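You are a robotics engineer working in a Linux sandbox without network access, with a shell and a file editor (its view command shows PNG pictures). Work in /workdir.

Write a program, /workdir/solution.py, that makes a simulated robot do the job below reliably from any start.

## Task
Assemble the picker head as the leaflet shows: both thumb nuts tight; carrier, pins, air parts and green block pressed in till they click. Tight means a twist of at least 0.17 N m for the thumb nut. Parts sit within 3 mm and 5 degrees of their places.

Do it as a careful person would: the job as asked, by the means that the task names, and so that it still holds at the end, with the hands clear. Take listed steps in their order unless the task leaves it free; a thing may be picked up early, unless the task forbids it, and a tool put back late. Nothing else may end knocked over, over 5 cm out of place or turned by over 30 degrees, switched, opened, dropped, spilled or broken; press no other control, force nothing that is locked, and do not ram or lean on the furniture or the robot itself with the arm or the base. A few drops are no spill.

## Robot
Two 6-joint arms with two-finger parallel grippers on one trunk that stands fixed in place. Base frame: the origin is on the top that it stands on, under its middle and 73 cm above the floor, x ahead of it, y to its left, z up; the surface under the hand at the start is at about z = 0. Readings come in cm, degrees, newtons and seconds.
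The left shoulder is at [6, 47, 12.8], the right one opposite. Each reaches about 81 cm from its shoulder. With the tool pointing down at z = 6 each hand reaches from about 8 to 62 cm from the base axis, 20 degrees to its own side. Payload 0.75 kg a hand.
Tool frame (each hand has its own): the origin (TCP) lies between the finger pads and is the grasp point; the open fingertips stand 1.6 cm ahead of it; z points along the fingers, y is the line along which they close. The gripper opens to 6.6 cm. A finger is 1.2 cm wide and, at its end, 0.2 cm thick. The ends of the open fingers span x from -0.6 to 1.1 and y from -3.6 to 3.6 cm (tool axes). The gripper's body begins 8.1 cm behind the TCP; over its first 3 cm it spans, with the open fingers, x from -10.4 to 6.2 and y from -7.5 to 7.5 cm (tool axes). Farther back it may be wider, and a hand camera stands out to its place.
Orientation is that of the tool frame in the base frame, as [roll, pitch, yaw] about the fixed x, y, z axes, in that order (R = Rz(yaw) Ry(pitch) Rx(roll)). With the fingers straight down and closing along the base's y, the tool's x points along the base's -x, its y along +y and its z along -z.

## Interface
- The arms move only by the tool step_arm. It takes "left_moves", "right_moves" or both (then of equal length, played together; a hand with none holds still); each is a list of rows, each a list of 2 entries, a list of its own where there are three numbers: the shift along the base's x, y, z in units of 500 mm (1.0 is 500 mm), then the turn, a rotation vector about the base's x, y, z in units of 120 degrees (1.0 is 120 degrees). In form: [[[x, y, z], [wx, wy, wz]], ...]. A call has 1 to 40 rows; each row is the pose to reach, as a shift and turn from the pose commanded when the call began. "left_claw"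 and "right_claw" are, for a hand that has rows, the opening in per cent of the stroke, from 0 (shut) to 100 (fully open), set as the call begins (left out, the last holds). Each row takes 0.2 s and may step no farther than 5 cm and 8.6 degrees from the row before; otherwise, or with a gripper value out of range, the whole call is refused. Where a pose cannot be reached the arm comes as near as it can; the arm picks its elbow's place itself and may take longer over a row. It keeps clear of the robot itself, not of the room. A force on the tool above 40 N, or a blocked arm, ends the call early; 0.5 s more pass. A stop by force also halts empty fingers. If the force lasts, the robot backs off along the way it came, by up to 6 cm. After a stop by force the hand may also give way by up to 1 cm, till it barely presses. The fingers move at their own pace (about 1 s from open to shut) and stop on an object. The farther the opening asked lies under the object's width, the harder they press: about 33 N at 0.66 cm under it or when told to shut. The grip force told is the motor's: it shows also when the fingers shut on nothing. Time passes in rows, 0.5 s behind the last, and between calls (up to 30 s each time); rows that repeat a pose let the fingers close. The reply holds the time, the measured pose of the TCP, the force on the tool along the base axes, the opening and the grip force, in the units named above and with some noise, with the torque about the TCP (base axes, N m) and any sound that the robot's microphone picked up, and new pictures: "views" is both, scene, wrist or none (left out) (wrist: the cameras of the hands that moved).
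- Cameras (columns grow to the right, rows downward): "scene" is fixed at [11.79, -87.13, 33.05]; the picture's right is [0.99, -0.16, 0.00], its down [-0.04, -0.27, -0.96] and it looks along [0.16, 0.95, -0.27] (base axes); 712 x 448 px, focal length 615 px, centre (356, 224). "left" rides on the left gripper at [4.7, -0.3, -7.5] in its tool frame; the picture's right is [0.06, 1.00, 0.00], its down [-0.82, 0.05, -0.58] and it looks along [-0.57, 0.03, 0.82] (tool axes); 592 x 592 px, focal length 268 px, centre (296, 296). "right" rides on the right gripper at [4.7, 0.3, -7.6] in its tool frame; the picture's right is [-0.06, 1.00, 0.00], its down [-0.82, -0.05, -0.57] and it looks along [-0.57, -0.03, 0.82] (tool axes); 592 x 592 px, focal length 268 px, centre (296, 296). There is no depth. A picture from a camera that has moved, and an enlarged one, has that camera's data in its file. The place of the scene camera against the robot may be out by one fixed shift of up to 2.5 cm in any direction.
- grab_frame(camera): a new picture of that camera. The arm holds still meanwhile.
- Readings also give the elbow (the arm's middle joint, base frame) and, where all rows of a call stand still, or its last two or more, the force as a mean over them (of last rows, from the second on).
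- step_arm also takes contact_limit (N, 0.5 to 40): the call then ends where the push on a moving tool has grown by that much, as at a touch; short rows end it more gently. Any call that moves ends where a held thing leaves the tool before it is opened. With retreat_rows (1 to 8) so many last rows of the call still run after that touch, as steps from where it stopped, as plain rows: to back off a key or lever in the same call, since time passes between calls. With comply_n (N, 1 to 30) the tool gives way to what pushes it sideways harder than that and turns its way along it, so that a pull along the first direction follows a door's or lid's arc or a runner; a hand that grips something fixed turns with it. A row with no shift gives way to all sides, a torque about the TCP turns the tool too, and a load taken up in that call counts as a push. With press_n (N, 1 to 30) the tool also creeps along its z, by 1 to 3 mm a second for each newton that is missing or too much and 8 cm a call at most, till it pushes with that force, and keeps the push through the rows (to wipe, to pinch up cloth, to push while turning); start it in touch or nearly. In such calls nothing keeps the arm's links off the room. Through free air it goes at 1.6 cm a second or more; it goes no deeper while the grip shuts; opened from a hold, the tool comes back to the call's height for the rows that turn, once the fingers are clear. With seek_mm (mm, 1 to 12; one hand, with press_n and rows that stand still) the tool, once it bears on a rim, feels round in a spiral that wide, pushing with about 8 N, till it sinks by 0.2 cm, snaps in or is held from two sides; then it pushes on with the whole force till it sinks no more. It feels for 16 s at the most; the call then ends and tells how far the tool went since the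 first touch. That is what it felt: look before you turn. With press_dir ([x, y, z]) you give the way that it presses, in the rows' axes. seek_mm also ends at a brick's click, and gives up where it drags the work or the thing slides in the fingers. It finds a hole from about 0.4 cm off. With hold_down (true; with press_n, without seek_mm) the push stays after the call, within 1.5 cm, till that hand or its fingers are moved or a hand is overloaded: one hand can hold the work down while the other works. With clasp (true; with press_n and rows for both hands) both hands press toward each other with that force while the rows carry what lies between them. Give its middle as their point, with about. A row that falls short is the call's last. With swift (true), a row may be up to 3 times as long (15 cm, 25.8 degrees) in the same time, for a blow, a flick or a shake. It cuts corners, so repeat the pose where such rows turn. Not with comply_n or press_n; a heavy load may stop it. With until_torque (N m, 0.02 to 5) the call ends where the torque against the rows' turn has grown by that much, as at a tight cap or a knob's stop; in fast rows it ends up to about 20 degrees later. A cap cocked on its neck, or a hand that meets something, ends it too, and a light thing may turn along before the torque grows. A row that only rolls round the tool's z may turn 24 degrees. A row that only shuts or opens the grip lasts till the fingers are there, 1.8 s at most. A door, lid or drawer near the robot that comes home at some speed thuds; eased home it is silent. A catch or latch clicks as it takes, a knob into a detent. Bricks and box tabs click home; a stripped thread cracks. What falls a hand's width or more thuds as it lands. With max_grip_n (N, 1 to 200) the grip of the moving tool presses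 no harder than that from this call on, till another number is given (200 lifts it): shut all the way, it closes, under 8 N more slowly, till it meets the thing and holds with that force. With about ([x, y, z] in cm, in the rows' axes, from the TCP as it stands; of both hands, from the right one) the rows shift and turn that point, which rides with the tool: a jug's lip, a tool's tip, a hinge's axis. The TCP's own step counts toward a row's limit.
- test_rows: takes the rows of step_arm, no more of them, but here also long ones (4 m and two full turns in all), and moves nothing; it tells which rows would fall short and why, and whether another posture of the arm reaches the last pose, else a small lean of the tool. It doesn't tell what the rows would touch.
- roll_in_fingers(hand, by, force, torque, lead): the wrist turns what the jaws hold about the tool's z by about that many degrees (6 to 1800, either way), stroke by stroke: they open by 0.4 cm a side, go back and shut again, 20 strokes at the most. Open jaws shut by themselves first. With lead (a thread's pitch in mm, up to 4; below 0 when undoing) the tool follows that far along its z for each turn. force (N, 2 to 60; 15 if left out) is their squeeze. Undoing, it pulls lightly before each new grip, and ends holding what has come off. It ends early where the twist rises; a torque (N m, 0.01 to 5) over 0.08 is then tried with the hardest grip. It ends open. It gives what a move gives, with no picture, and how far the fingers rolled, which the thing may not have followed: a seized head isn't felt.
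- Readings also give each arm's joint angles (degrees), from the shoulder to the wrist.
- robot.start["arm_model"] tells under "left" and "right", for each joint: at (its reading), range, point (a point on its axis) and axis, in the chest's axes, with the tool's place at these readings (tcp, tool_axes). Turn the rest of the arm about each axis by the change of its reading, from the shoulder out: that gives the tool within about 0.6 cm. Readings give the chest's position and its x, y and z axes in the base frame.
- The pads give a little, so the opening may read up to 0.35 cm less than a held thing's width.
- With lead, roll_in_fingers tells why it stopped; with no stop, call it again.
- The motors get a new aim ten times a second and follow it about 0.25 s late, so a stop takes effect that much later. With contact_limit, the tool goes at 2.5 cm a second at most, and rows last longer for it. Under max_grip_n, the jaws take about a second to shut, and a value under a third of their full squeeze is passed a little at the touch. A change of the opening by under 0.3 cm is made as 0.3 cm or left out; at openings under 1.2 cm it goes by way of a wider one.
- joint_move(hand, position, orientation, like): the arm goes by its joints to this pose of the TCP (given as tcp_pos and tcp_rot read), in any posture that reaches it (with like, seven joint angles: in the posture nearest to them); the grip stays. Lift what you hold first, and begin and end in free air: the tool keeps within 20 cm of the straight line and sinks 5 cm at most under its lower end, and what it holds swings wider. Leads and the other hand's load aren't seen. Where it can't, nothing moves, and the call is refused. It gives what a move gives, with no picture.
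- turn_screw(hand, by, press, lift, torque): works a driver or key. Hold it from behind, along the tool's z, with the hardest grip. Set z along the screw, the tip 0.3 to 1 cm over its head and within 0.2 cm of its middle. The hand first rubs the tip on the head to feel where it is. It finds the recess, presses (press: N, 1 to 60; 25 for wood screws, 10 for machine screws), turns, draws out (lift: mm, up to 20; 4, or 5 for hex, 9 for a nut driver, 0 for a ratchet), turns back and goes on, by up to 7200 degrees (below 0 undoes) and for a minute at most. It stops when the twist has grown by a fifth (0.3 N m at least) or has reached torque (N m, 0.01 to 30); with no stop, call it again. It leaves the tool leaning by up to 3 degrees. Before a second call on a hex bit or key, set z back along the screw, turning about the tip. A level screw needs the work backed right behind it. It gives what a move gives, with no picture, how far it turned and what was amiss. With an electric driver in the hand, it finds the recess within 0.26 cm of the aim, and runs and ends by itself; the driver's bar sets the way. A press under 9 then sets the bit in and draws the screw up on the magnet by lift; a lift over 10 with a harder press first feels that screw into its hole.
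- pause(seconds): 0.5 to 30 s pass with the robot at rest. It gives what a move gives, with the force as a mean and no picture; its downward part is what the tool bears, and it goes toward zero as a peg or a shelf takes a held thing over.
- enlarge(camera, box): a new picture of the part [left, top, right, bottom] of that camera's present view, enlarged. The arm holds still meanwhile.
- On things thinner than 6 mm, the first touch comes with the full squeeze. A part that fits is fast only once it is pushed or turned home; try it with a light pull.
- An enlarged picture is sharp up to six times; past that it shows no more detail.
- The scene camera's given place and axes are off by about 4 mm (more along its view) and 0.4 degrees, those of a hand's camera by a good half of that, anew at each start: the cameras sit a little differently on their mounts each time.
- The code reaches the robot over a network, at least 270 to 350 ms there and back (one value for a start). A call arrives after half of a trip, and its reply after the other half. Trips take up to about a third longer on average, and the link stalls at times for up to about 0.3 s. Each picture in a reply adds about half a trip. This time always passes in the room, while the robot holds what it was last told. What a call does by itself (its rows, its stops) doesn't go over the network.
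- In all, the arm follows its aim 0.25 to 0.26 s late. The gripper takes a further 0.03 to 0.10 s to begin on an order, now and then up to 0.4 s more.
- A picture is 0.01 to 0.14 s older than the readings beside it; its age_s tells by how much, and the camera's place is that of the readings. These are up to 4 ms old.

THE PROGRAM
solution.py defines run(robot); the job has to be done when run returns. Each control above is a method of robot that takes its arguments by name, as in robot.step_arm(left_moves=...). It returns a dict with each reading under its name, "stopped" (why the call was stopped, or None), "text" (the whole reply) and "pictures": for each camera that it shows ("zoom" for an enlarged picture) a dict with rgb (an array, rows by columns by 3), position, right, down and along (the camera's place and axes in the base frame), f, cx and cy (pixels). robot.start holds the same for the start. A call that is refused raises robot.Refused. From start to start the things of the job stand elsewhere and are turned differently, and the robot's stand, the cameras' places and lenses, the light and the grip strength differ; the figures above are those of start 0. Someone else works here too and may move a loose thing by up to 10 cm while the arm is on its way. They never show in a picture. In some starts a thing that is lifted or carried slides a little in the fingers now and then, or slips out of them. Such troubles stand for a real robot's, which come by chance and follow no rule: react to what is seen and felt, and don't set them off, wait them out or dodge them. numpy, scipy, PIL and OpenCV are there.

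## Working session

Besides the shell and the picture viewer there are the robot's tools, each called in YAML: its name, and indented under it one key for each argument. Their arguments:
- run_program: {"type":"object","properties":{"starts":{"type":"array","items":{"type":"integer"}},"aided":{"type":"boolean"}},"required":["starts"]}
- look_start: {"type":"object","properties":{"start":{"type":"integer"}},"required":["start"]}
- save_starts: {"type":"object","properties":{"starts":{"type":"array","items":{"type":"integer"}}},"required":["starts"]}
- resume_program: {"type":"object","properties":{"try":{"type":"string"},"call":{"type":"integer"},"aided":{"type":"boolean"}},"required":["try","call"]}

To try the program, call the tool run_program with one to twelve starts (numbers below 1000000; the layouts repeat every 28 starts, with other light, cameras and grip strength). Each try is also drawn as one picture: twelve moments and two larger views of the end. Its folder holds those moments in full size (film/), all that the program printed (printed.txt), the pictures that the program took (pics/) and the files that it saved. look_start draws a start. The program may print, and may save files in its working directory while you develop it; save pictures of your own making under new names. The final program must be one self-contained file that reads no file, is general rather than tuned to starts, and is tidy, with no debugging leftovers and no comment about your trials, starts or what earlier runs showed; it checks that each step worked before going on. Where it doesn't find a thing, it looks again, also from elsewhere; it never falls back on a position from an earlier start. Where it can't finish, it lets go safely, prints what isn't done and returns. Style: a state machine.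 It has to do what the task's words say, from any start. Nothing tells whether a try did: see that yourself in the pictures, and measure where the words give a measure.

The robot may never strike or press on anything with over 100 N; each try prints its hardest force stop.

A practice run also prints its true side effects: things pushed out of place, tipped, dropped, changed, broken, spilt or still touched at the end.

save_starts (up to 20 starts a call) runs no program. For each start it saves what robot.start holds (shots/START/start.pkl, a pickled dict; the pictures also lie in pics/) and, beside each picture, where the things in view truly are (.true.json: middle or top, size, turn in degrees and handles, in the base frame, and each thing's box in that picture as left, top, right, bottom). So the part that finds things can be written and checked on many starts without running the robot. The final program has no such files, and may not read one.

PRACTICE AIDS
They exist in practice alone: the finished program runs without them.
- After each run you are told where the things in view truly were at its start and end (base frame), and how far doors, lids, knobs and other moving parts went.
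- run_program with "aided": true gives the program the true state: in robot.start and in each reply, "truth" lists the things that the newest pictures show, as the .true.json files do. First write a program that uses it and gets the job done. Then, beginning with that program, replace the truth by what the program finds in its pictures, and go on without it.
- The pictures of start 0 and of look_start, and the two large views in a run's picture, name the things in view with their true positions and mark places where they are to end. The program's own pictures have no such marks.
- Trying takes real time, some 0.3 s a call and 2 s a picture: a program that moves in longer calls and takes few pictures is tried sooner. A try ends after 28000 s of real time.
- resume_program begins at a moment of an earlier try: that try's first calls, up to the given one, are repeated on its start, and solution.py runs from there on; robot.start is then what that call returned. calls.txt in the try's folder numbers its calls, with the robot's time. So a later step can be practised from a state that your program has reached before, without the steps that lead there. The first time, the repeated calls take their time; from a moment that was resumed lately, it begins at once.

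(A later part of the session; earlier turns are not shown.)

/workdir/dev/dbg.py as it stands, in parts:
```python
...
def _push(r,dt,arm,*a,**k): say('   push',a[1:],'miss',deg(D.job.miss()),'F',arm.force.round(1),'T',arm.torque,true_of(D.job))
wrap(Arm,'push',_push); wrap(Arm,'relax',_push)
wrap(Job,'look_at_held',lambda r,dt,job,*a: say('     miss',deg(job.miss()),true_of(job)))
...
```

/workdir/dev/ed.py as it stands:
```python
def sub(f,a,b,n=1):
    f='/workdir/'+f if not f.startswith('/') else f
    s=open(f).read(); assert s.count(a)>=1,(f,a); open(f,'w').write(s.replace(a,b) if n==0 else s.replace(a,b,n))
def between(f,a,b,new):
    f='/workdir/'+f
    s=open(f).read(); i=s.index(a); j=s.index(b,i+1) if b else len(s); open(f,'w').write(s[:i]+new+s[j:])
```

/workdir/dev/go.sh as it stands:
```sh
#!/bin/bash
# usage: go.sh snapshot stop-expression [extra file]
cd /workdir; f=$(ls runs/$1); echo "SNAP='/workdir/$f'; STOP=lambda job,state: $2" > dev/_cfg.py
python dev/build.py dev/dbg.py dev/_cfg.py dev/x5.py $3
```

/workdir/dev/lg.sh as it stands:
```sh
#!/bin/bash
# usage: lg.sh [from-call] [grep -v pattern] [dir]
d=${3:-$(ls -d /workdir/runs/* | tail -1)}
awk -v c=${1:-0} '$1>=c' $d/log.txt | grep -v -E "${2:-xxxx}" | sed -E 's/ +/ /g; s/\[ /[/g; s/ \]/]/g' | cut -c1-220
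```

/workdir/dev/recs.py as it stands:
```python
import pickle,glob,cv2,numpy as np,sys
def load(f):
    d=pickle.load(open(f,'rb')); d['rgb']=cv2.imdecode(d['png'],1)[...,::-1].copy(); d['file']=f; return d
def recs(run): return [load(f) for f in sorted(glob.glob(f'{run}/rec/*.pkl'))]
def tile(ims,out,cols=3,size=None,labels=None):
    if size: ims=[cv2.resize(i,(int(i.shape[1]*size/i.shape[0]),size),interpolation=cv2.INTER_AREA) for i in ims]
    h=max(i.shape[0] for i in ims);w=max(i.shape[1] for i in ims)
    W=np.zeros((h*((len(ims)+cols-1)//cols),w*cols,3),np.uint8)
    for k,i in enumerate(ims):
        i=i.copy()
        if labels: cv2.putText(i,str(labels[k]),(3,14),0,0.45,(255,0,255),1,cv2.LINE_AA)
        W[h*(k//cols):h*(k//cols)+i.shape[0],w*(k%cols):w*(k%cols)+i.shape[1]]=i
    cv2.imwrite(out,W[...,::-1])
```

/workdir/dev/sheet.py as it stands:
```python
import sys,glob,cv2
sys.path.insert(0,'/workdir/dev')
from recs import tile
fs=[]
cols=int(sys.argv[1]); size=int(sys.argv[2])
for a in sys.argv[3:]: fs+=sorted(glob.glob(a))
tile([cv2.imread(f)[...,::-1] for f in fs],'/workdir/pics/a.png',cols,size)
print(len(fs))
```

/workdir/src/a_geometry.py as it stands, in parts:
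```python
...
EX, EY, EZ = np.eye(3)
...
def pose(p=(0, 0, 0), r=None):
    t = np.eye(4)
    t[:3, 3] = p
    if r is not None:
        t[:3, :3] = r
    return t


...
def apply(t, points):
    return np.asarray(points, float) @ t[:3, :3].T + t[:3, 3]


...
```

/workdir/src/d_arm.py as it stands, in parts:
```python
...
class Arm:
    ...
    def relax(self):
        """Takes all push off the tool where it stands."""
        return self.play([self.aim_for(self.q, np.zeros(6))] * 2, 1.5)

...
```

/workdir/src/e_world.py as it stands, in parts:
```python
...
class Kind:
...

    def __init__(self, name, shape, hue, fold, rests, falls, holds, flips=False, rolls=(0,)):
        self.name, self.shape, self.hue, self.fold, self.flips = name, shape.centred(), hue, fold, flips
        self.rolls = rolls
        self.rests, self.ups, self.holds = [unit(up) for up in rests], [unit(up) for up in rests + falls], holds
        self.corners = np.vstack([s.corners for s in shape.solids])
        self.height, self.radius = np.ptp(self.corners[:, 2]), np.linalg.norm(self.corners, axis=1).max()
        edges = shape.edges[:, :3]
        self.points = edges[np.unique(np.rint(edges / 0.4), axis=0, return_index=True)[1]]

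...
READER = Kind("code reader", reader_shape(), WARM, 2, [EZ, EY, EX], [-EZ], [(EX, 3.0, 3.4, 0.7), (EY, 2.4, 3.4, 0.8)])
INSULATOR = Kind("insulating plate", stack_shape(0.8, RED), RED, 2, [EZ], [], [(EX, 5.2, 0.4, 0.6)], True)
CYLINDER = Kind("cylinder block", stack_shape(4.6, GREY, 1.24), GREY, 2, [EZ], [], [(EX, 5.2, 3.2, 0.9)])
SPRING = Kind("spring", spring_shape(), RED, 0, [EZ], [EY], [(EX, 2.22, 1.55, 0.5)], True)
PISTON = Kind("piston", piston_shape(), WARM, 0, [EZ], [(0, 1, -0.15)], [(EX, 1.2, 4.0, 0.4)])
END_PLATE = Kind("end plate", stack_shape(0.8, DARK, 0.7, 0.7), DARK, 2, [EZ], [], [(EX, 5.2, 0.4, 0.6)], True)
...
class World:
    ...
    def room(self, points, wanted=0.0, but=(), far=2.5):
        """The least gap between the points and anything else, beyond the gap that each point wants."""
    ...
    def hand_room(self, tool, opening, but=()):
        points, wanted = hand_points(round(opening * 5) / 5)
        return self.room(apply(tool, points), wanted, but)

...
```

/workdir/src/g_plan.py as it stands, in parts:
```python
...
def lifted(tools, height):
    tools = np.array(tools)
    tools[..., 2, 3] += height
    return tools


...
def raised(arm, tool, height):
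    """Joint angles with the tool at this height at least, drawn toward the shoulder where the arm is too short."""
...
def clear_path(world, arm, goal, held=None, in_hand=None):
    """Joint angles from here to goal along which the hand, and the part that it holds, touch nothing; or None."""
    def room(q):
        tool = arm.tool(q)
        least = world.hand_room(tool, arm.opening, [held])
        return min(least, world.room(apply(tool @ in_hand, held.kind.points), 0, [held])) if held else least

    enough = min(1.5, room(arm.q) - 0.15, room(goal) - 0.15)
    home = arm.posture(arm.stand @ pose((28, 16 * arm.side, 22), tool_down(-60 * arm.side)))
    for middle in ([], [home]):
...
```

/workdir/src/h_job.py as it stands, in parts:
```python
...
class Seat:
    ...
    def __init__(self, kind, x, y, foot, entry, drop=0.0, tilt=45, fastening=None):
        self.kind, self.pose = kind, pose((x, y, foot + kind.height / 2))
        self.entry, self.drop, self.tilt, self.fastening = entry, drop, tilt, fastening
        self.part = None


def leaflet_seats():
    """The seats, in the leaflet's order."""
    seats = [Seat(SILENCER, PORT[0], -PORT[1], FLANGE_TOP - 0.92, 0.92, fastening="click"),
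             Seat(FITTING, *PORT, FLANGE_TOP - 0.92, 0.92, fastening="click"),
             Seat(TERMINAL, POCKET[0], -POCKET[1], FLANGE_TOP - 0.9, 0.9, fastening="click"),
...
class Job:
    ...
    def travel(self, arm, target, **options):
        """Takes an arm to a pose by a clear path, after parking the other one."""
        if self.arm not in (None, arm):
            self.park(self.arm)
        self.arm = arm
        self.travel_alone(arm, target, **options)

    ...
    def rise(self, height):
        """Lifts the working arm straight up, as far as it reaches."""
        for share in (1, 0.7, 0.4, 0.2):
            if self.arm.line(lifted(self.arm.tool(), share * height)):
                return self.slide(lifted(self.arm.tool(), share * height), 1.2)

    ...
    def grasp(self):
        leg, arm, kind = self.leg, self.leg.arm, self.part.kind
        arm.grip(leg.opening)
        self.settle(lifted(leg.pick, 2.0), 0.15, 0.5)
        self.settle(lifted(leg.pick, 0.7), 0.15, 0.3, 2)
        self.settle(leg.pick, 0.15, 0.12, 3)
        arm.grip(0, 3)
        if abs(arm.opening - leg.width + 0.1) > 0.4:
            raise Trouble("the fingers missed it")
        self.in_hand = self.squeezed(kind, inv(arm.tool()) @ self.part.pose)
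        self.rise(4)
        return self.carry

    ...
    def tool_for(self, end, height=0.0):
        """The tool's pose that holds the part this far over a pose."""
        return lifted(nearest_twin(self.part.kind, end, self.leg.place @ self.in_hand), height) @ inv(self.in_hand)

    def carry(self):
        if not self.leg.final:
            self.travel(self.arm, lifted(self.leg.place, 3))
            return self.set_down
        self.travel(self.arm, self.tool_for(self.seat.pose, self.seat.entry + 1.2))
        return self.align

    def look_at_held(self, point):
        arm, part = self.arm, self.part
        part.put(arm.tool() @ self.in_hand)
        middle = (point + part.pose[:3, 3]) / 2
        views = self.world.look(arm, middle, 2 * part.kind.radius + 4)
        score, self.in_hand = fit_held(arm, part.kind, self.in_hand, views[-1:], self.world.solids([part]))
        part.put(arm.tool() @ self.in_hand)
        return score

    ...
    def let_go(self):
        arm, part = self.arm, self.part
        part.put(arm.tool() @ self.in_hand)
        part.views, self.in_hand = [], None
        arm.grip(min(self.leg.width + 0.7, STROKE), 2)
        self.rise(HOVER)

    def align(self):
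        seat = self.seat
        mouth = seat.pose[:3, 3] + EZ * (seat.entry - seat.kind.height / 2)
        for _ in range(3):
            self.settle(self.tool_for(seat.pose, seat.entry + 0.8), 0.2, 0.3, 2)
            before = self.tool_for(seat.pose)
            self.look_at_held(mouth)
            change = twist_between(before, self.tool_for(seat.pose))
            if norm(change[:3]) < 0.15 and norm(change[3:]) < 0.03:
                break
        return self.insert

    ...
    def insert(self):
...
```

View /workdir/pics/a.png

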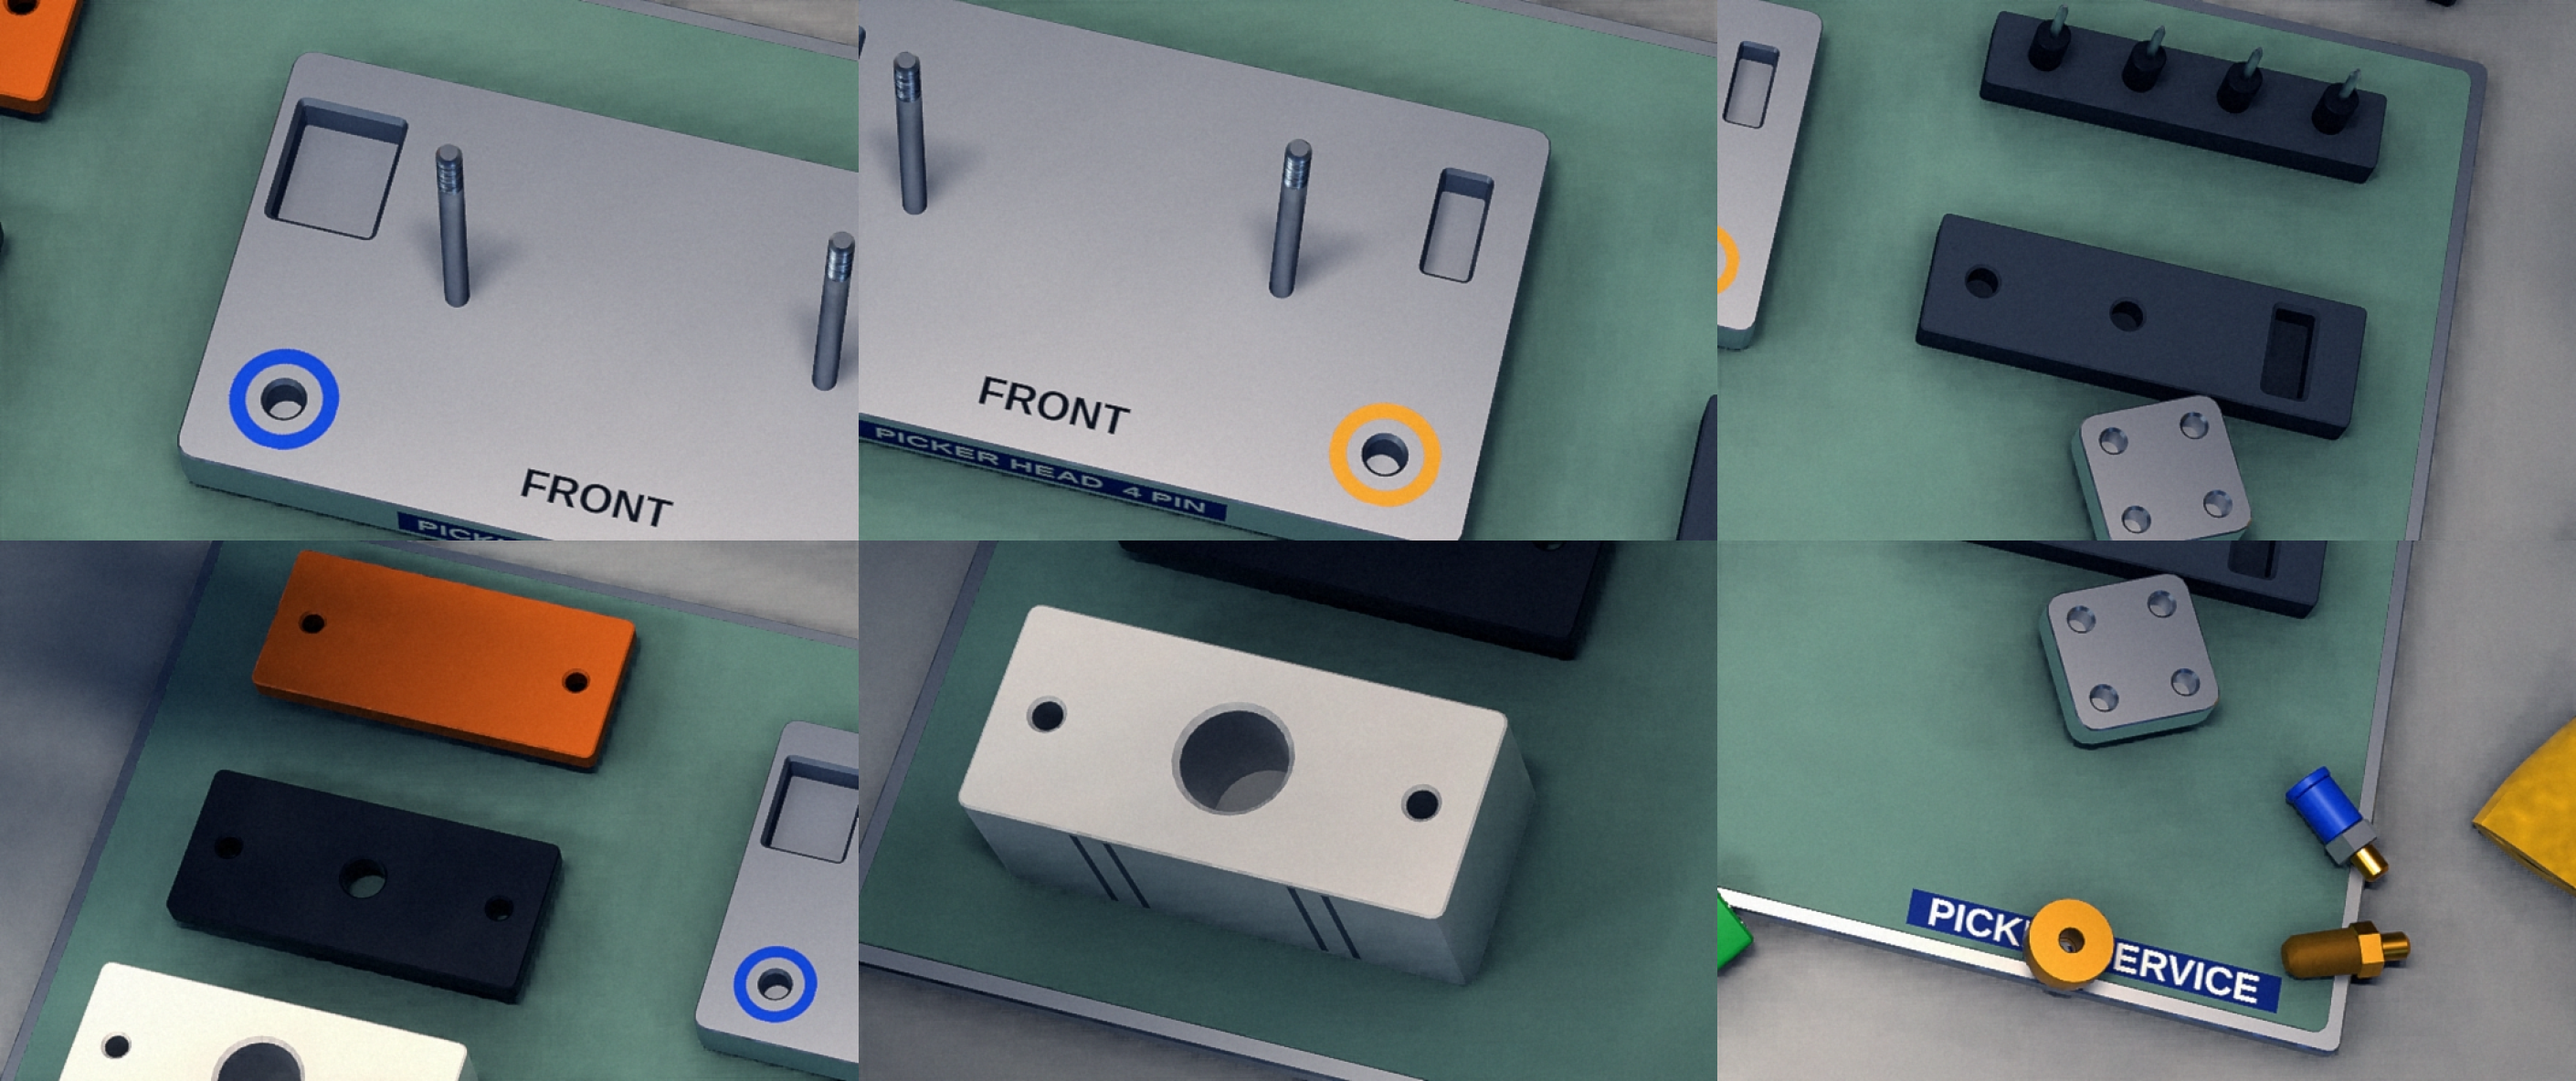

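```bash
cd /workdir && ls runs/002_start0/pics/*.png | tr '\n' ' '; python dev/sheet.py 4 300 'runs/002_start0/pics/*zoom.png'
```

```text
runs/002_start0/pics/000_left.png runs/002_start0/pics/000_right.png runs/002_start0/pics/000_scene.png runs/002_start0/pics/001_zoom.png runs/002_start0/pics/002_zoom.png runs/002_start0/pics/003_zoom.png runs/002_start0/pics/004_zoom.png runs/002_start0/pics/005_zoom.png runs/002_start0/pics/006_zoom.png runs/002_start0/pics/007_zoom.png runs/002_start0/pics/008_zoom.png runs/002_start0/pics/009_zoom.png runs/002_start0/pics/010_zoom.png runs/002_start0/pics/011_zoom.png runs/002_start0/pics/013_zoom.png runs/002_start0/pics/014_zoom.png 13
```

View /workdir/pics/a.png

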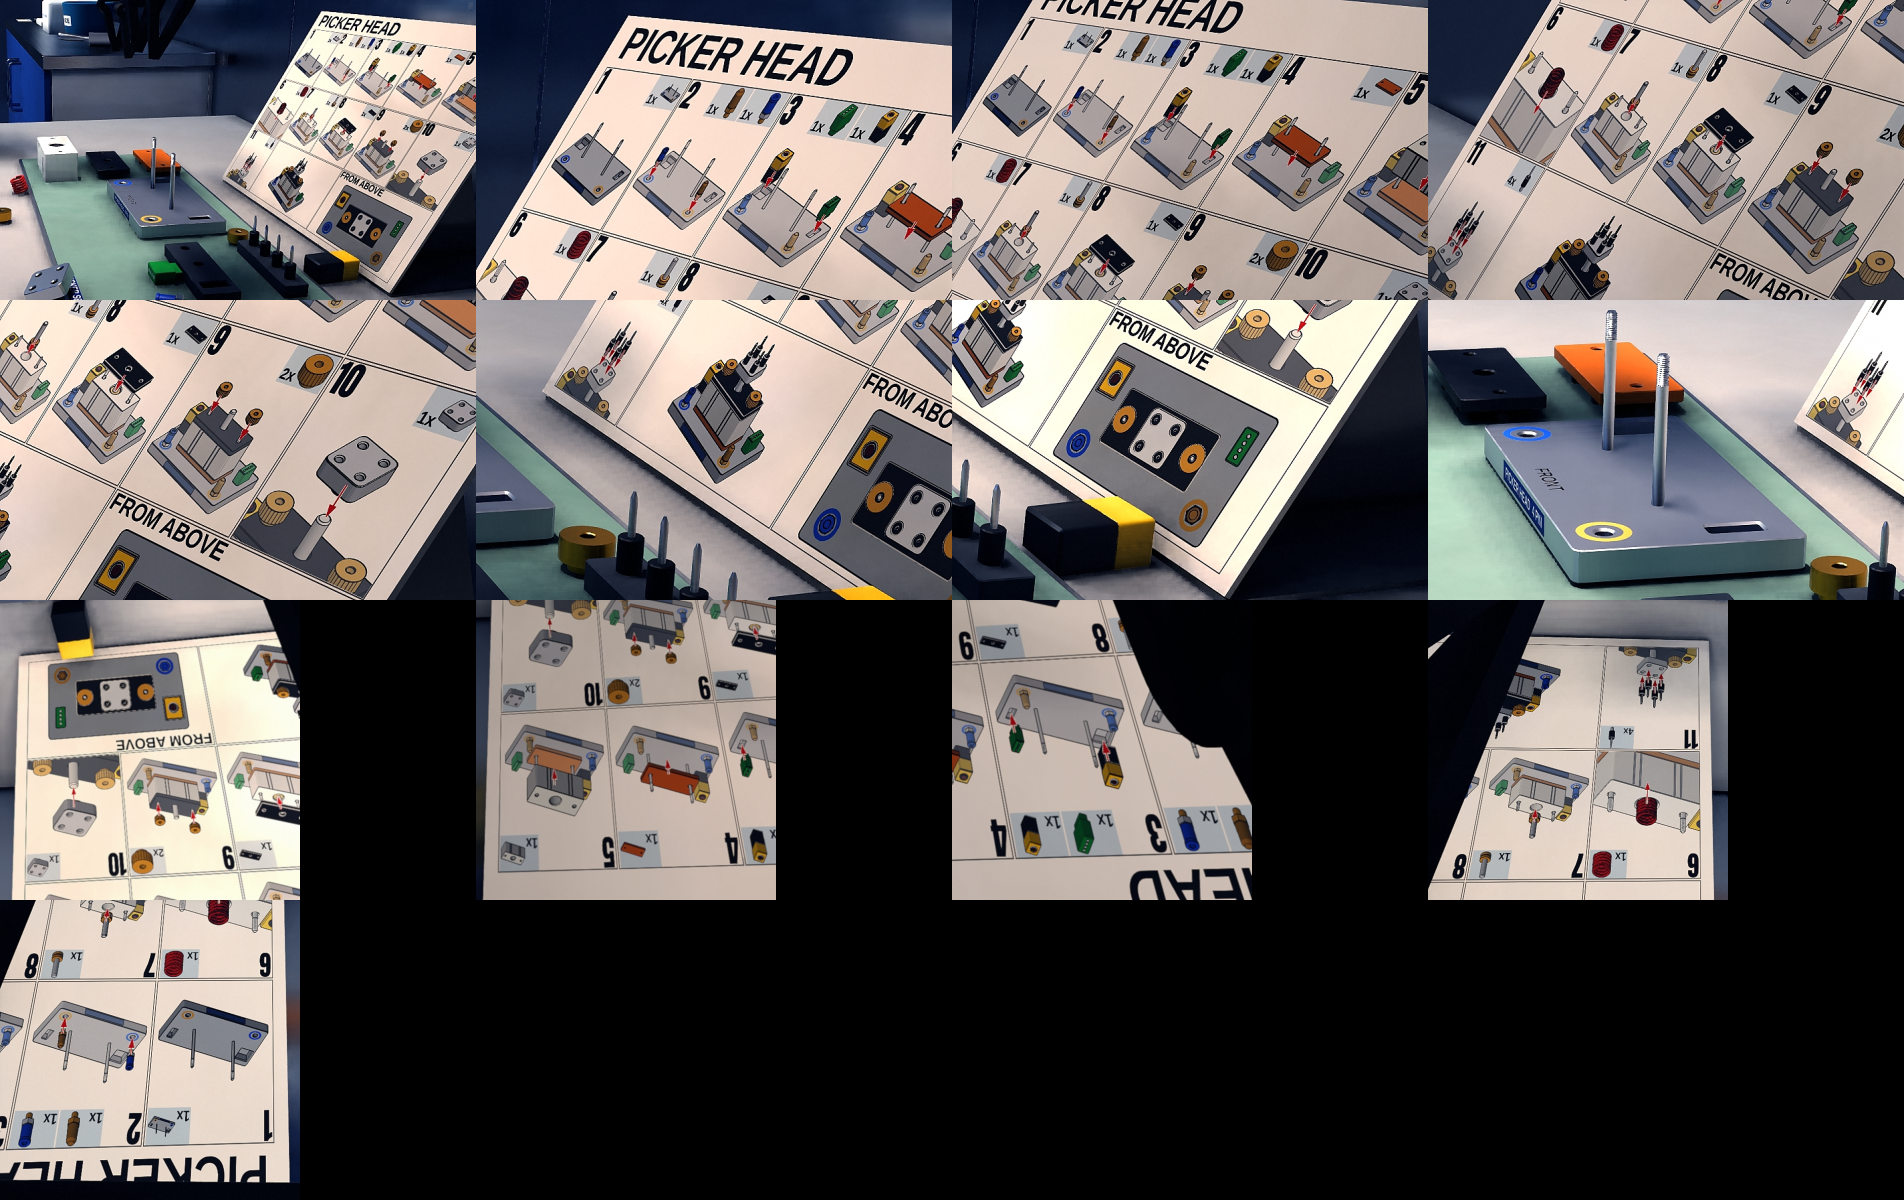

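```bash
cd /workdir && cat > t.py <<'E'
import sys; sys.path.insert(0,'dev')
from ed import *
sub('src/e_world.py','flips=False, rolls=(0,)):','flips=False, rolls=(0,), weight=0.0):')
sub('src/e_world.py','self.rolls = rolls','self.rolls, self.weight = rolls, weight')
sub('src/e_world.py','[(EX, 5.2, 0.4, 0.6)], True)\nCYL','[(EX, 5.2, 0.4, 0.6)], True,\n                 weight=0.5)\nCYL')
sub('src/e_world.py','[(EX, 5.2, 3.2, 0.9)])','[(EX, 5.2, 3.0, 1.1)], weight=5.0)')
sub('src/e_world.py','[(EX, 1.2, 4.0, 0.4)])','[(EX, 1.2, 4.0, 0.4)], weight=0.6)')
sub('src/e_world.py','[(EX, 5.2, 0.4, 0.6)], True)\nNUT','[(EX, 5.2, 0.4, 0.6)], True,\n                 weight=1.0)\nNUT')
between('src/g_plan.py','    def room(q):','    home =','''    def room(q):
        tool = arm.tool(q)
        least = world.hand_room(tool, arm.opening, [held])
        return min(least, world.room(apply(tool @ in_hand, held.kind.points), 0.8, [held])) if held else least

    enough = min(1.5, room(arm.q) - 0.15, room(goal) - 0.15)
''')
sub('src/h_job.py','''        self.rise(4)
''','''        arm.weight = kind.weight
        self.rise(4)
''')
between('src/h_job.py','    def carry(self):','    def look_at_held','''    def carry(self):
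        arm, seat = self.arm, self.seat
        if not self.leg.final:
            self.travel(arm, lifted(self.leg.place, 3))
            return self.set_down
        over = self.tool_for(seat.pose, seat.entry + 1.2)
        stage = raised(arm, over, over[2, 3] + 1.6)
        self.travel(arm, arm.tool(stage[0]) if stage else over)
        self.look_at_held(seat.mouth())
        return self.align

''')
sub('src/h_job.py','''        self.part = None


def leaflet''','''        self.part = None

    def mouth(self):
        return self.pose[:3, 3] + EZ * (self.entry - self.kind.height / 2)


def leaflet''')
sub('src/h_job.py','''        mouth = seat.pose[:3, 3] + EZ * (seat.entry - seat.kind.height / 2)
''','')
sub('src/h_job.py','self.look_at_held(mouth)','self.look_at_held(seat.mouth())')
sub('src/h_job.py','''        part.views, self.in_hand = [], None
''','''        part.views, self.in_hand, arm.weight = [], None, 0.0
        arm.relax()
''')
E
python t.py; sed -i "s/wrap(Arm,'push',_push); wrap(Arm,'relax',_push)/wrap(Arm,'push',_push)/" dev/dbg.py; dev/go.sh 020_start1/st/0194_choose.pkl "state=='choose' and job.seat.kind is END_PLATE"; sed -n 1,3p runs/020_start1/calls.txt; tail -2 runs/020_start1/calls.txt
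```

```text
1912 lines
1 3.3 s step_arm
2 5.6 s step_arm
3 5.9 s grab_frame
227 446.4 s grab_frame
228 446.9 s enlarge
```

resume_program:
  try: "020_start1"
  call: 194
  aided: true

```text
start 1: the program ran to its end; ended at 622 s after 119 calls; force stops 0; side effects: none; picture: runs/026_start1/film.png
truly, at the start (base frame, cm): insulating plate middle [37.8, 30.5, 2.0], turned -90.0 degrees; cylinder block middle [21.0, 30.5, 3.1], turned -90.0 degrees; return spring middle [7.3, 3.4, 1.1], turned 7.0 degrees; brass piston middle [18.1, 7.3, 3.5], turned 90.0 degrees; end plate middle [29.4, 30.5, 2.0], turned -90.0 degrees; code reader middle [47.2, -19.6, 1.2], turned 3.0 degrees; thumb nut middle [13.1, 20.8, 0.8], turned 100.0 degrees; thumb nut middle [16.5, -13.6, 1.6], turned -24.0 degrees; pin carrier middle [25.4, -13.8, 2.0], turned -65.0 degrees; gripper pin middle [38.5, -8.0, 3.6], turned -90.0 degrees; gripper pin middle [38.5, -11.0, 3.6], turned -90.0 degrees; gripper pin middle [38.5, -14.0, 3.6], turned -90.0 degrees; gripper pin middle [38.5, -17.0, 3.6], turned -90.0 degrees; air fitting middle [22.1, -20.9, 1.5], turned 137.0 degrees; air silencer middle [18.4, -21.6, 1.5], turned -160.0 degrees; terminal block middle [14.3, -2.6, 1.1], turned 180.0 degrees
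truly, at the end (base frame, cm): insulating plate middle [32.5, 9.1, 3.0], turned -90.0 degrees; cylinder block middle [32.5, 9.1, 5.7], turned -90.0 degrees; brass piston middle [32.5, 9.1, 9.1], turned -19.0 degrees; end plate middle [32.4, 9.0, 8.4], turned -90.0 degrees; code reader middle [35.1, 17.2, 4.0], turned 90.0 degrees; thumb nut middle [13.1, 20.8, 0.8], turned 100.0 degrees; thumb nut middle [16.5, -13.6, 1.6], turned -24.0 degrees; pin carrier middle [25.4, -13.8, 2.0], turned -65.0 degrees; gripper pin middle [38.5, -8.0, 3.6], turned -90.0 degrees; gripper pin middle [38.5, -11.0, 3.6], turned -90.0 degrees; gripper pin middle [38.5, -14.0, 3.6], turned -90.0 degrees; gripper pin middle [38.5, -17.0, 3.6], turned -90.0 degrees; air fitting middle [28.9, 16.8, 3.5], turned 123.0 degrees; air silencer middle [28.9, 1.2, 3.5], turned 65.0 degrees; terminal block middle [35.1, 0.9, 3.3], turned -90.0 degrees; head flange middle [32.5, 9.0, 5.5], turned -90.0 degrees
```

```bash
cd /workdir && dev/lg.sh 194 'localise|grip '; python dev/sheet.py 5 380 'runs/026_start1/dbg/*held*'
```

```text
 194 0s CHOOSE insulating plate
 194 0s PLAN cylinder block
 194 0s leg cylinder block left cost 0.0 legs 1 pick [-11.5 21.17 4.3] z[0. 0. -1.] x[0. 1. 0.] open 6.6 place [0. -0.33 6.9] z[0. 0. -1.] x[0. 1. 0.] costs [0. 0.] cpu 0.0
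 194 0s APPROACH cylinder block
 197 396s recognise cylinder block 0.84 [-11.51 21.49 3.09] z[-0. -0. 1.] x[1. 0. 0.] cpu 0.3
 197 396s PLAN cylinder block
 197 396s leg cylinder block left cost 0.0 legs 1 pick [-11.51 21.15 4.29] z[0. 0. -1.] x[-0. 1. 0.] open 6.6 place [0. -0.33 6.9] z[0. 0. -1.] x[0. 1. 0.] costs [0. 0.] cpu 0.0
 197 396s GRASP cylinder block
 199 402s slide [-11.51 21.15 6.29] err [-0.29 0.07 0.03 -0.21 -0.36 0.02] F [-2. 3. -3.] TRUE-est [0.01 0.01 0.01] tilt 0 yaw -90.0
 200 404s slide [-11.51 21.15 6.29] err [-0.17 0.03 0.04 -0.11 -0.16 0.02] F [-4. 2. -0.] TRUE-est [0.01 0.01 0.01] tilt 0 yaw -90.0
 201 406s slide [-11.51 21.15 6.29] err [0.08 0.03 -0.06 -0.07 0.05 -0.48] F [2. -2. -1.] TRUE-est [0.01 0.01 0.01] tilt 0 yaw -90.0
 202 408s slide [-11.51 21.15 4.99] err [0.05 -0.04 0.06 0.06 -0.1 -0.17] F [-3. 4. -4.] TRUE-est [0.01 0.01 0.01] tilt 0 yaw -90.0
 203 410s slide [-11.51 21.15 4.29] err [-0.03 -0.01 0.04 0.01 0.03 0.17] F [2. -2. -4.] TRUE-est [0.01 0.01 0.01] tilt 0 yaw -90.0
 205 414s slide [-11.53 21.14 8.34] err [0.1 -0.11 0.11 -0.15 -0.27 0.11] F [3. -3. -3.] TRUE-est [0.02 0.03 -0.] tilt 0 yaw -90.0
 205 414s CARRY cylinder block
 208 419s held 0.79 change [-0.04 -0. 0.02 0.06 -0.42 0.22] cpu 0.2
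 208 419s miss [0.22 -0.02 9.37 -0.43 -0.02 0.05] TRUE-est [-0.02 0.02 0.03] tilt 0 yaw -90.0
 208 419s ALIGN cylinder block
 209 422s slide [0. -0.31 14.47] err [-0.03 -0.07 0.26 -0.34 -0.21 -0.17] F [5. -7. -2.] TRUE-est [0.02 0.08 -0.06] tilt 0 yaw -90.0
 211 422s held 0.79 change [0.01 0.01 -0.01 -0.35 -0.01 -0.01] cpu 0.2
 211 422s miss [-0.04 -0.06 7.75 -0.36 -0.5 -0.17] TRUE-est [0.04 0.06 -0.05] tilt 0 yaw -90.0
 211 422s INSERT cylinder block
 212 426s slide [0. -0.32 14.01] err [-0.21 0.18 0.07 -0.07 0.01 0.] F [-2. 1. -7.] TRUE-est [0.01 0.02 -0.02] tilt 0 yaw -90.0
 213 428s slide [0. -0.32 14.01] err [-0.06 0.22 0.39 -0.16 0. 0.02] F [-3. 5. -8.] TRUE-est [0.06 0.08 -0.04] tilt 0 yaw -90.0
 214 430s slide [0. -0.32 14.01] err [-0.04 0.05 0.42 -0.56 -0.11 0.01] F [-2. 2. -4.] TRUE-est [0.04 0.06 0.04] tilt 0 yaw -90.0
 215 431s slide [0. -0.32 14.01] err [-0.09 -0.05 0.56 -0.56 -0.31 -0.08] F [-8. 11. -10.] TRUE-est [-0.02 0.06 -0.01] tilt 0 yaw -90.0
 216 433s slide [0. -0.32 14.01] err [-0.06 -0.07 0.25 -0.27 -0.11 0.02] F [0. 0. -6.] TRUE-est [0.06 0.08 0.01] tilt 0 yaw -90.0
 217 435s slide [0. -0.32 13.16] err [-0.08 -0.01 0.38 -0.47 -0.21 -0.05] F [3. -3. 3.] TRUE-est [-0.02 0.02 0.03] tilt 0 yaw -90.0
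 218 439s slide [0. -0.32 6.86] err [-0.04 0.04 0.4 -0.52 -0.45 -0.25] F [2. -4. 3.] TRUE-est [0.02 0.08 -0.] tilt 0 yaw -90.0
 218 439s RELEASE cylinder block
 221 445s slide [-0.09 -0.26 12.62] err [0.08 -0.18 0.28 -0.54 -0.3 0.05] F [7. -8. 3.] TRUE-est [0.02 0.08 -0.3] tilt 0 yaw -90.0
 221 445s VERIFY cylinder block
 223 445s verify TRUE-est [0. 0.1 0.] tilt 0 yaw -90.0
 223 445s CHOOSE cylinder block
 223 445s PLAN spring
 223 445s leg spring left cost 1.0 legs 1 pick [-24.37 -5.72 2.34] z[-0.49 0.07 -0.87] x[-0.86 0.12 0.5] open 3.7 place [0.84 -0. 9.64] z[-0.5 0. -0.87] x[-0.87 0. 0.5] costs [0.27 0.72] cpu 0.7
 223 445s APPROACH spring
 226 452s recognise spring 0.86 [-25.17 -5.47 1.33] z[-0. -0.1 0.99] x[1. 0.03 0.01] cpu 0.2
 226 452s PLAN spring
 226 452s leg spring left cost 1.0 legs 1 pick [-24.43 -5.21 2.6] z[-0.44 -0.15 -0.89] x[-0.76 -0.46 0.45] open 3.7 place [0.84 -0. 9.64] z[-0.5 0. -0.87] x[-0.87 0. 0.5] costs [0.29 0.72] cpu 0.6
 226 452s APPROACH spring
 229 461s recognise spring 0.79 [-25.18 -5.47 1.29] z[-0.02 -0.1 0.99] x[1. 0.03 0.02] cpu 0.4
 229 461s PLAN spring
 229 461s leg spring left cost 1.1 legs 1 pick [-24.42 -5.31 2.57] z[-0.45 -0.09 -0.89] x[-0.82 -0.35 0.45] open 3.7 place [0.84 -0. 9.64] z[-0.5 0. -0.87] x[-0.87 0. 0.5] costs [0.35 0.72] cpu 0.7
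 229 461s GRASP spring
 231 468s slide [-24.42 -5.31 4.57] err [-0.02 -0.16 -0.09 -0.16 -0.1 0.02] F [0. -0. -1.] TRUE-est [-0.02 -0.13 -0.19] tilt 0 yaw 7.0
 232 470s slide [-24.42 -5.31 4.57] err [-0.08 -0.06 0.11 -0.04 0.06 -0.07] F [-1. 3. -3.] TRUE-est [-0.02 -0.13 -0.19] tilt 0 yaw 7.0
 233 472s slide [-24.42 -5.31 3.27] err [-0.07 0.12 0.05 -0.17 -0.08 0.04] F [0. -0. -2.] TRUE-est [-0.02 -0.13 -0.19] tilt 0 yaw 7.0
 234 474s slide [-24.42 -5.31 2.57] err [-0.09 -0. 0.07 0.08 0.04 -0.13] F [-2. 5. -2.] TRUE-est [-0.02 -0.13 -0.19] tilt 0 yaw 7.0
 236 478s slide [-24.51 -5.32 6.66] err [0.01 0.08 -0.02 -0.12 -0.02 0.16] F [2. -4. -1.] TRUE-est [-0.02 -0.04 0.02] tilt 7 yaw 5.0
 236 478s CARRY spring
 239 481s held 0.96 change [0.04 -0. -0.06 -0.67 0.51 0.83] cpu 0.2
 239 481s miss [-0.07 -0.16 6.93 -0.07 1.17 -0.] TRUE-est [-0.03 0.06 -0.23] tilt 3 yaw -15.0
 239 481s ALIGN spring
 240 485s slide [0.75 0.01 11.17] err [0.03 0.04 -0.12 0.09 -0.07 0.17] F [-6. 6. -4.] TRUE-est [-0.03 0.06 -0.28] tilt 2 yaw -15.0
 242 485s held 0.96 change [-0. 0. 0. 0.36 -0.19 -0.67] cpu 0.2
 242 485s miss [0.03 0.05 4.46 0.09 -0.27 0.] TRUE-est [-0.03 0.05 -0.16] tilt 2 yaw -15.0
 242 485s INSERT spring
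 243 488s slide [0.75 0. 10.72] err [-0.1 0.15 -0.21 -0.16 0.23 0.21] F [5. -5. -0.] TRUE-est [-0.09 0.06 -0.24] tilt 2 yaw -15.0
 244 490s slide [0.75 0. 10.72] err [-0.2 0.15 -0.18 0.19 0.03 -0.29] F [-3. 3. -4.] TRUE-est [-0. 0.04 -0.27] tilt 2 yaw -15.0
 245 492s slide [0.75 0. 10.72] err [-0.17 0.09 -0.13 0.18 0.13 0.12] F [-2. 1. -2.] TRUE-est [-0.03 0. -0.22] tilt 2 yaw -15.0
 246 494s slide [0.75 0. 10.72] err [-0.04 -0.04 0.18 -0.07 0.03 -0.] F [-11. 10. -5.] TRUE-est [-0.06 0.05 -0.23] tilt 2 yaw -15.0
 247 496s slide [0.75 0. 9.87] err [0.01 -0.1 -0.02 -0.07 0.03 -0.07] F [3. -4. 5.] TRUE-est [-0.01 0. -0.28] tilt 2 yaw -15.0
 248 498s slide [0.75 0. 9.57] err [-0.01 -0.03 0.18 -0.24 -0.18 0.11] F [17. -16. 0.] TRUE-est [-0.09 0.03 -0.18] tilt 2 yaw -15.0
 248 498s RELEASE spring
 251 505s slide [0.74 -0.08 15.2] err [0.14 -0.16 0.22 -0.26 -0.28 -0.04] F [8. -8. 2.] TRUE-est [0.01 0.03 -3.18] tilt 0 yaw -15.0
 251 505s VERIFY spring
 253 505s verify TRUE-est [0. 0. -0.] tilt 0 yaw -15.0
 253 505s CHOOSE spring
 253 505s PLAN piston
 253 505s leg piston left cost 0.0 legs 1 pick [-14.07 -1.7 6.] z[0. 0. -1.] x[-1. 0. 0.] open 2.7 place [0. -0.33 11.6] z[0. 0. -1.] x[0. 1. 0.] costs [0. 0.] cpu 0.0
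 253 505s APPROACH piston
 256 510s recognise piston 0.83 [-14.33 -1.69 3.51] z[-0.01 -0. 1.] x[1. -0.02 0.01] cpu 0.3
 256 510s PLAN piston
 256 510s leg piston left cost 0.0 legs 1 pick [-14.66 -1.78 6.01] z[0.01 0. -1.] x[0.97 0.24 0.01] open 2.7 place [0. -0.33 11.6] z[0. 0. -1.] x[0. 1. 0.] costs [0. 0.] cpu 0.0
 256 510s APPROACH piston
 259 519s recognise piston 0.78 [-14.38 -1.69 3.62] z[-0. -0. 1.] x[1. 0.05 0.] cpu 0.6
 259 519s PLAN piston
 259 519s leg piston left cost 0.0 legs 1 pick [-14.05 -1.67 6.12] z[0. 0. -1.] x[-1. -0.05 -0.] open 2.7 place [0. -0.33 11.6] z[0. 0. -1.] x[0. 1. 0.] costs [0. 0.] cpu 0.0
 259 519s APPROACH piston
 262 528s recognise piston 0.78 [-14.38 -1.67 3.62] z[-0. -0. 1.] x[1. 0.08 0.] cpu 0.6
 262 528s PLAN piston
 262 528s leg piston left cost 0.0 legs 1 pick [-14.07 -1.56 6.12] z[0. 0. -1.] x[-0.94 -0.33 -0.] open 2.7 place [0. -0.33 11.6] z[0. 0. -1.] x[0. 1. 0.] costs [0. 0.] cpu 0.0
 262 528s GRASP piston
 264 534s slide [-14.07 -1.56 8.12] err [-0.11 0.31 -0.12 0.26 -0.34 -0.03] F [-2. 5. -4.] TRUE-est [-0.02 -0.03 -0.12] tilt 0 yaw 90.0
 265 536s slide [-14.07 -1.56 8.12] err [0.01 -0.06 -0.03 0.22 -0.26 -0.01] F [-1. 2. -4.] TRUE-est [-0.02 -0.03 -0.12] tilt 0 yaw 90.0
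 266 538s slide [-14.07 -1.56 6.82] err [0.09 -0.12 0.08 -0.05 -0.33 -0.28] F [2. -4. -1.] TRUE-est [-0.02 -0.03 -0.12] tilt 0 yaw 90.0
 267 540s slide [-14.07 -1.56 6.82] err [0.06 -0.16 0.23 -0.28 -0.31 -0.18] F [3. -10. 2.] TRUE-est [-0.02 -0.03 -0.12] tilt 0 yaw 90.0
 268 542s slide [-14.07 -1.56 6.12] err [-0.11 0.04 0.09 0.04 -0.05 -0.03] F [-2. 7. -4.] TRUE-est [-0.02 -0.03 -0.12] tilt 0 yaw 90.0
 270 546s slide [-14.18 -1.55 10.26] err [0.04 -0.17 0.11 -0.31 -0.02 0.05] F [-1. 4. -2.] TRUE-est [-0.05 0.01 -0.13] tilt 1 yaw 91.0
 270 546s CARRY piston
 273 553s held 0.77 change [-0.09 0. 0.05 0.13 -0.96 -1.87] cpu 0.3
 273 553s miss [0.03 -0.19 4.12 0.19 2.25 -0.] TRUE-est [-0.03 0.09 -0.02] tilt 2 yaw -19.0
 273 553s ALIGN piston
 274 557s slide [-0.01 -0.19 14.19] err [-0.05 -0.05 0.22 -0.44 -0.08 0.16] F [-1. -0. -2.] TRUE-est [-0.05 0.17 -0.02] tilt 1 yaw -19.0
 276 557s held 0.74 change [-0.02 0. 0.03 0.03 -0.01 0.45] cpu 0.3
 276 557s miss [-0.05 -0.06 2.59 -0.43 0.02 0.] TRUE-est [-0.05 0.16 0.01] tilt 1 yaw -19.0
 276 557s INSERT piston
 277 560s slide [-0.01 -0.17 13.77] err [-0.03 0.09 0.14 0.07 0.13 0.12] F [-6. 9. -6.] TRUE-est [0.04 0.1 0.01] tilt 1 yaw -19.0
 278 562s slide [-0.01 -0.17 13.77] err [0.08 0.04 0.07 -0.23 0.02 0.2] F [-3. 3. -3.] TRUE-est [0.03 0.07 -0.02] tilt 1 yaw -19.0
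 279 564s slide [-0.01 -0.17 13.77] err [0.01 -0.01 -0.12 0.07 0.13 0.01] F [4. -4. -1.] TRUE-est [-0. 0.11 -0.03] tilt 1 yaw -19.0
 280 566s slide [-0.01 -0.17 12.92] err [0.01 -0.02 0.2 -0.03 -0.08 -0.04] F [3. -3. 6.] TRUE-est [-0.02 0.13 -0.] tilt 1 yaw -19.0
 281 568s slide [-0.01 -0.17 11.72] err [-0.05 0. 0.21 -0.14 -0.07 -0.12] F [2. -3. 5.] TRUE-est [-0.05 0.11 -0.01] tilt 1 yaw -19.0
 281 568s RELEASE piston
 284 573s slide [-0.08 -0.17 17.44] err [0.09 -0.09 0.07 -0.07 -0.07 0.2] F [-0. -1. -2.] TRUE-est [-0.05 0.11 -0.11] tilt 0 yaw -19.0
 284 573s VERIFY piston
 286 573s verify TRUE-est [-0.1 0.1 -0.] tilt 0 yaw -19.0
 286 573s CHOOSE piston
 286 573s PLAN end plate
 286 573s leg end plate left cost 0.0 legs 1 pick [-3.1 21.17 3.] z[0. 0. -1.] x[0. 1. 0.] open 6.6 place [0. -0.33 9.4] z[0. 0. -1.] x[0. 1. 0.] costs [0. 0.] cpu 0.0
 286 573s APPROACH end plate
 289 578s recognise end plate 0.85 [-3.1 21.42 2.04] z[-0. -0. 1.] x[1. -0. 0.] cpu 0.3
 289 578s PLAN end plate
 289 578s leg end plate left cost 0.0 legs 1 pick [-3.1 21.09 3.04] z[0. 0. -1.] x[0. 1. 0.] open 6.6 place [0. -0.33 9.4] z[0. 0. -1.] x[0. 1. 0.] costs [0. 0.] cpu 0.0
 289 578s GRASP end plate
 291 584s slide [-3.1 21.09 5.04] err [-0.02 -0.08 0.17 -0.19 0.14 -0.25] F [-1. 3. -2.] TRUE-est [-0. 0.08 -0.04] tilt 0 yaw -90.0
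 292 586s slide [-3.1 21.09 3.74] err [0.11 -0.17 0.11 -0.18 -0.03 0.56] F [2. -1. -0.] TRUE-est [-0. 0.08 -0.04] tilt 0 yaw -90.0
 293 588s slide [-3.1 21.09 3.74] err [0.22 -0.16 0.08 -0.36 -0.33 0.25] F [2. -2. -0.] TRUE-est [-0. 0.08 -0.04] tilt 0 yaw -90.0
 294 590s slide [-3.1 21.09 3.04] err [0.21 -0.14 0.01 -0.1 0.01 0.22] F [3. -3. 1.] TRUE-est [-0. 0.08 -0.04] tilt 0 yaw -90.0
 295 592s slide [-3.1 21.09 3.04] err [0.11 -0.03 0.05 -0.08 0.01 -0.18] F [-4. 1. -2.] TRUE-est [-0. 0.08 -0.04] tilt 0 yaw -90.0
 297 596s slide [-2.98 21.08 7.11] err [0.05 0.05 -0.08 0.05 -0. 0.27] F [2. -3. -2.] TRUE-est [0.03 0.12 -0.06] tilt 0 yaw -90.0
 297 596s CARRY end plate
 300 600s held 0.85 change [0.03 0. 0.03 0.06 -0.03 0.] cpu 0.2
 300 600s miss [0.25 0.16 6.33 0.13 0.12 -0.18] TRUE-est [-0.05 0.04 -0.03] tilt 0 yaw -90.0
 300 600s ALIGN end plate
 301 604s slide [-0. -0.37 14.1] err [-0.12 -0.1 0.03 -0.01 0.02 0.09] F [1. -1. -3.] TRUE-est [0.02 0.1 -0.03] tilt 0 yaw -90.0
 303 604s held 0.85 change [0. -0. 0. 0.07 0.01 0.02] cpu 0.2
 303 604s miss [-0.11 -0.08 4.63 0. 0.12 0.1] TRUE-est [0.01 0.08 -0.03] tilt 0 yaw -90.0
 303 604s INSERT end plate
 304 607s slide [-0. -0.38 13.65] err [-0.05 0.12 0. 0.11 0.12 0.17] F [-2. 2. -3.] TRUE-est [0.05 0.08 -0.05] tilt 0 yaw -90.0
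 305 609s slide [-0. -0.38 13.65] err [-0.11 -0.09 0.01 0.01 -0.08 -0.03] F [2. -3. -1.] TRUE-est [0.01 0.09 0.04] tilt 0 yaw -90.0
 306 611s slide [-0. -0.38 13.65] err [-0.05 -0.01 0.05 0.01 -0.18 0.06] F [7. -9. 2.] TRUE-est [-0.05 0.01 0.] tilt 0 yaw -90.0
 307 613s slide [-0. -0.38 12.8] err [-0.02 -0.08 0.02 0.1 -0.08 0.11] F [1. -3. 5.] TRUE-est [0.02 0.08 -0.02] tilt 0 yaw -90.0
 308 616s slide [-0. -0.38 9.4] err [-0.06 0. 0.3 -0.22 -0.15 -0.01] F [5. -7. 16.] TRUE-est [-0.04 0. 0.] tilt 0 yaw -90.0
 308 616s RELEASE end plate
 311 621s slide [-0.06 -0.4 15.15] err [-0.04 -0.06 -0.04 -0.06 -0.07 0.16] F [0. 1. -2.] TRUE-est [-0.04 0. -0.2] tilt 0 yaw -90.0
 311 621s VERIFY end plate
 313 621s verify TRUE-est [-0.1 0. 0.] tilt 0 yaw -90.0
8
```

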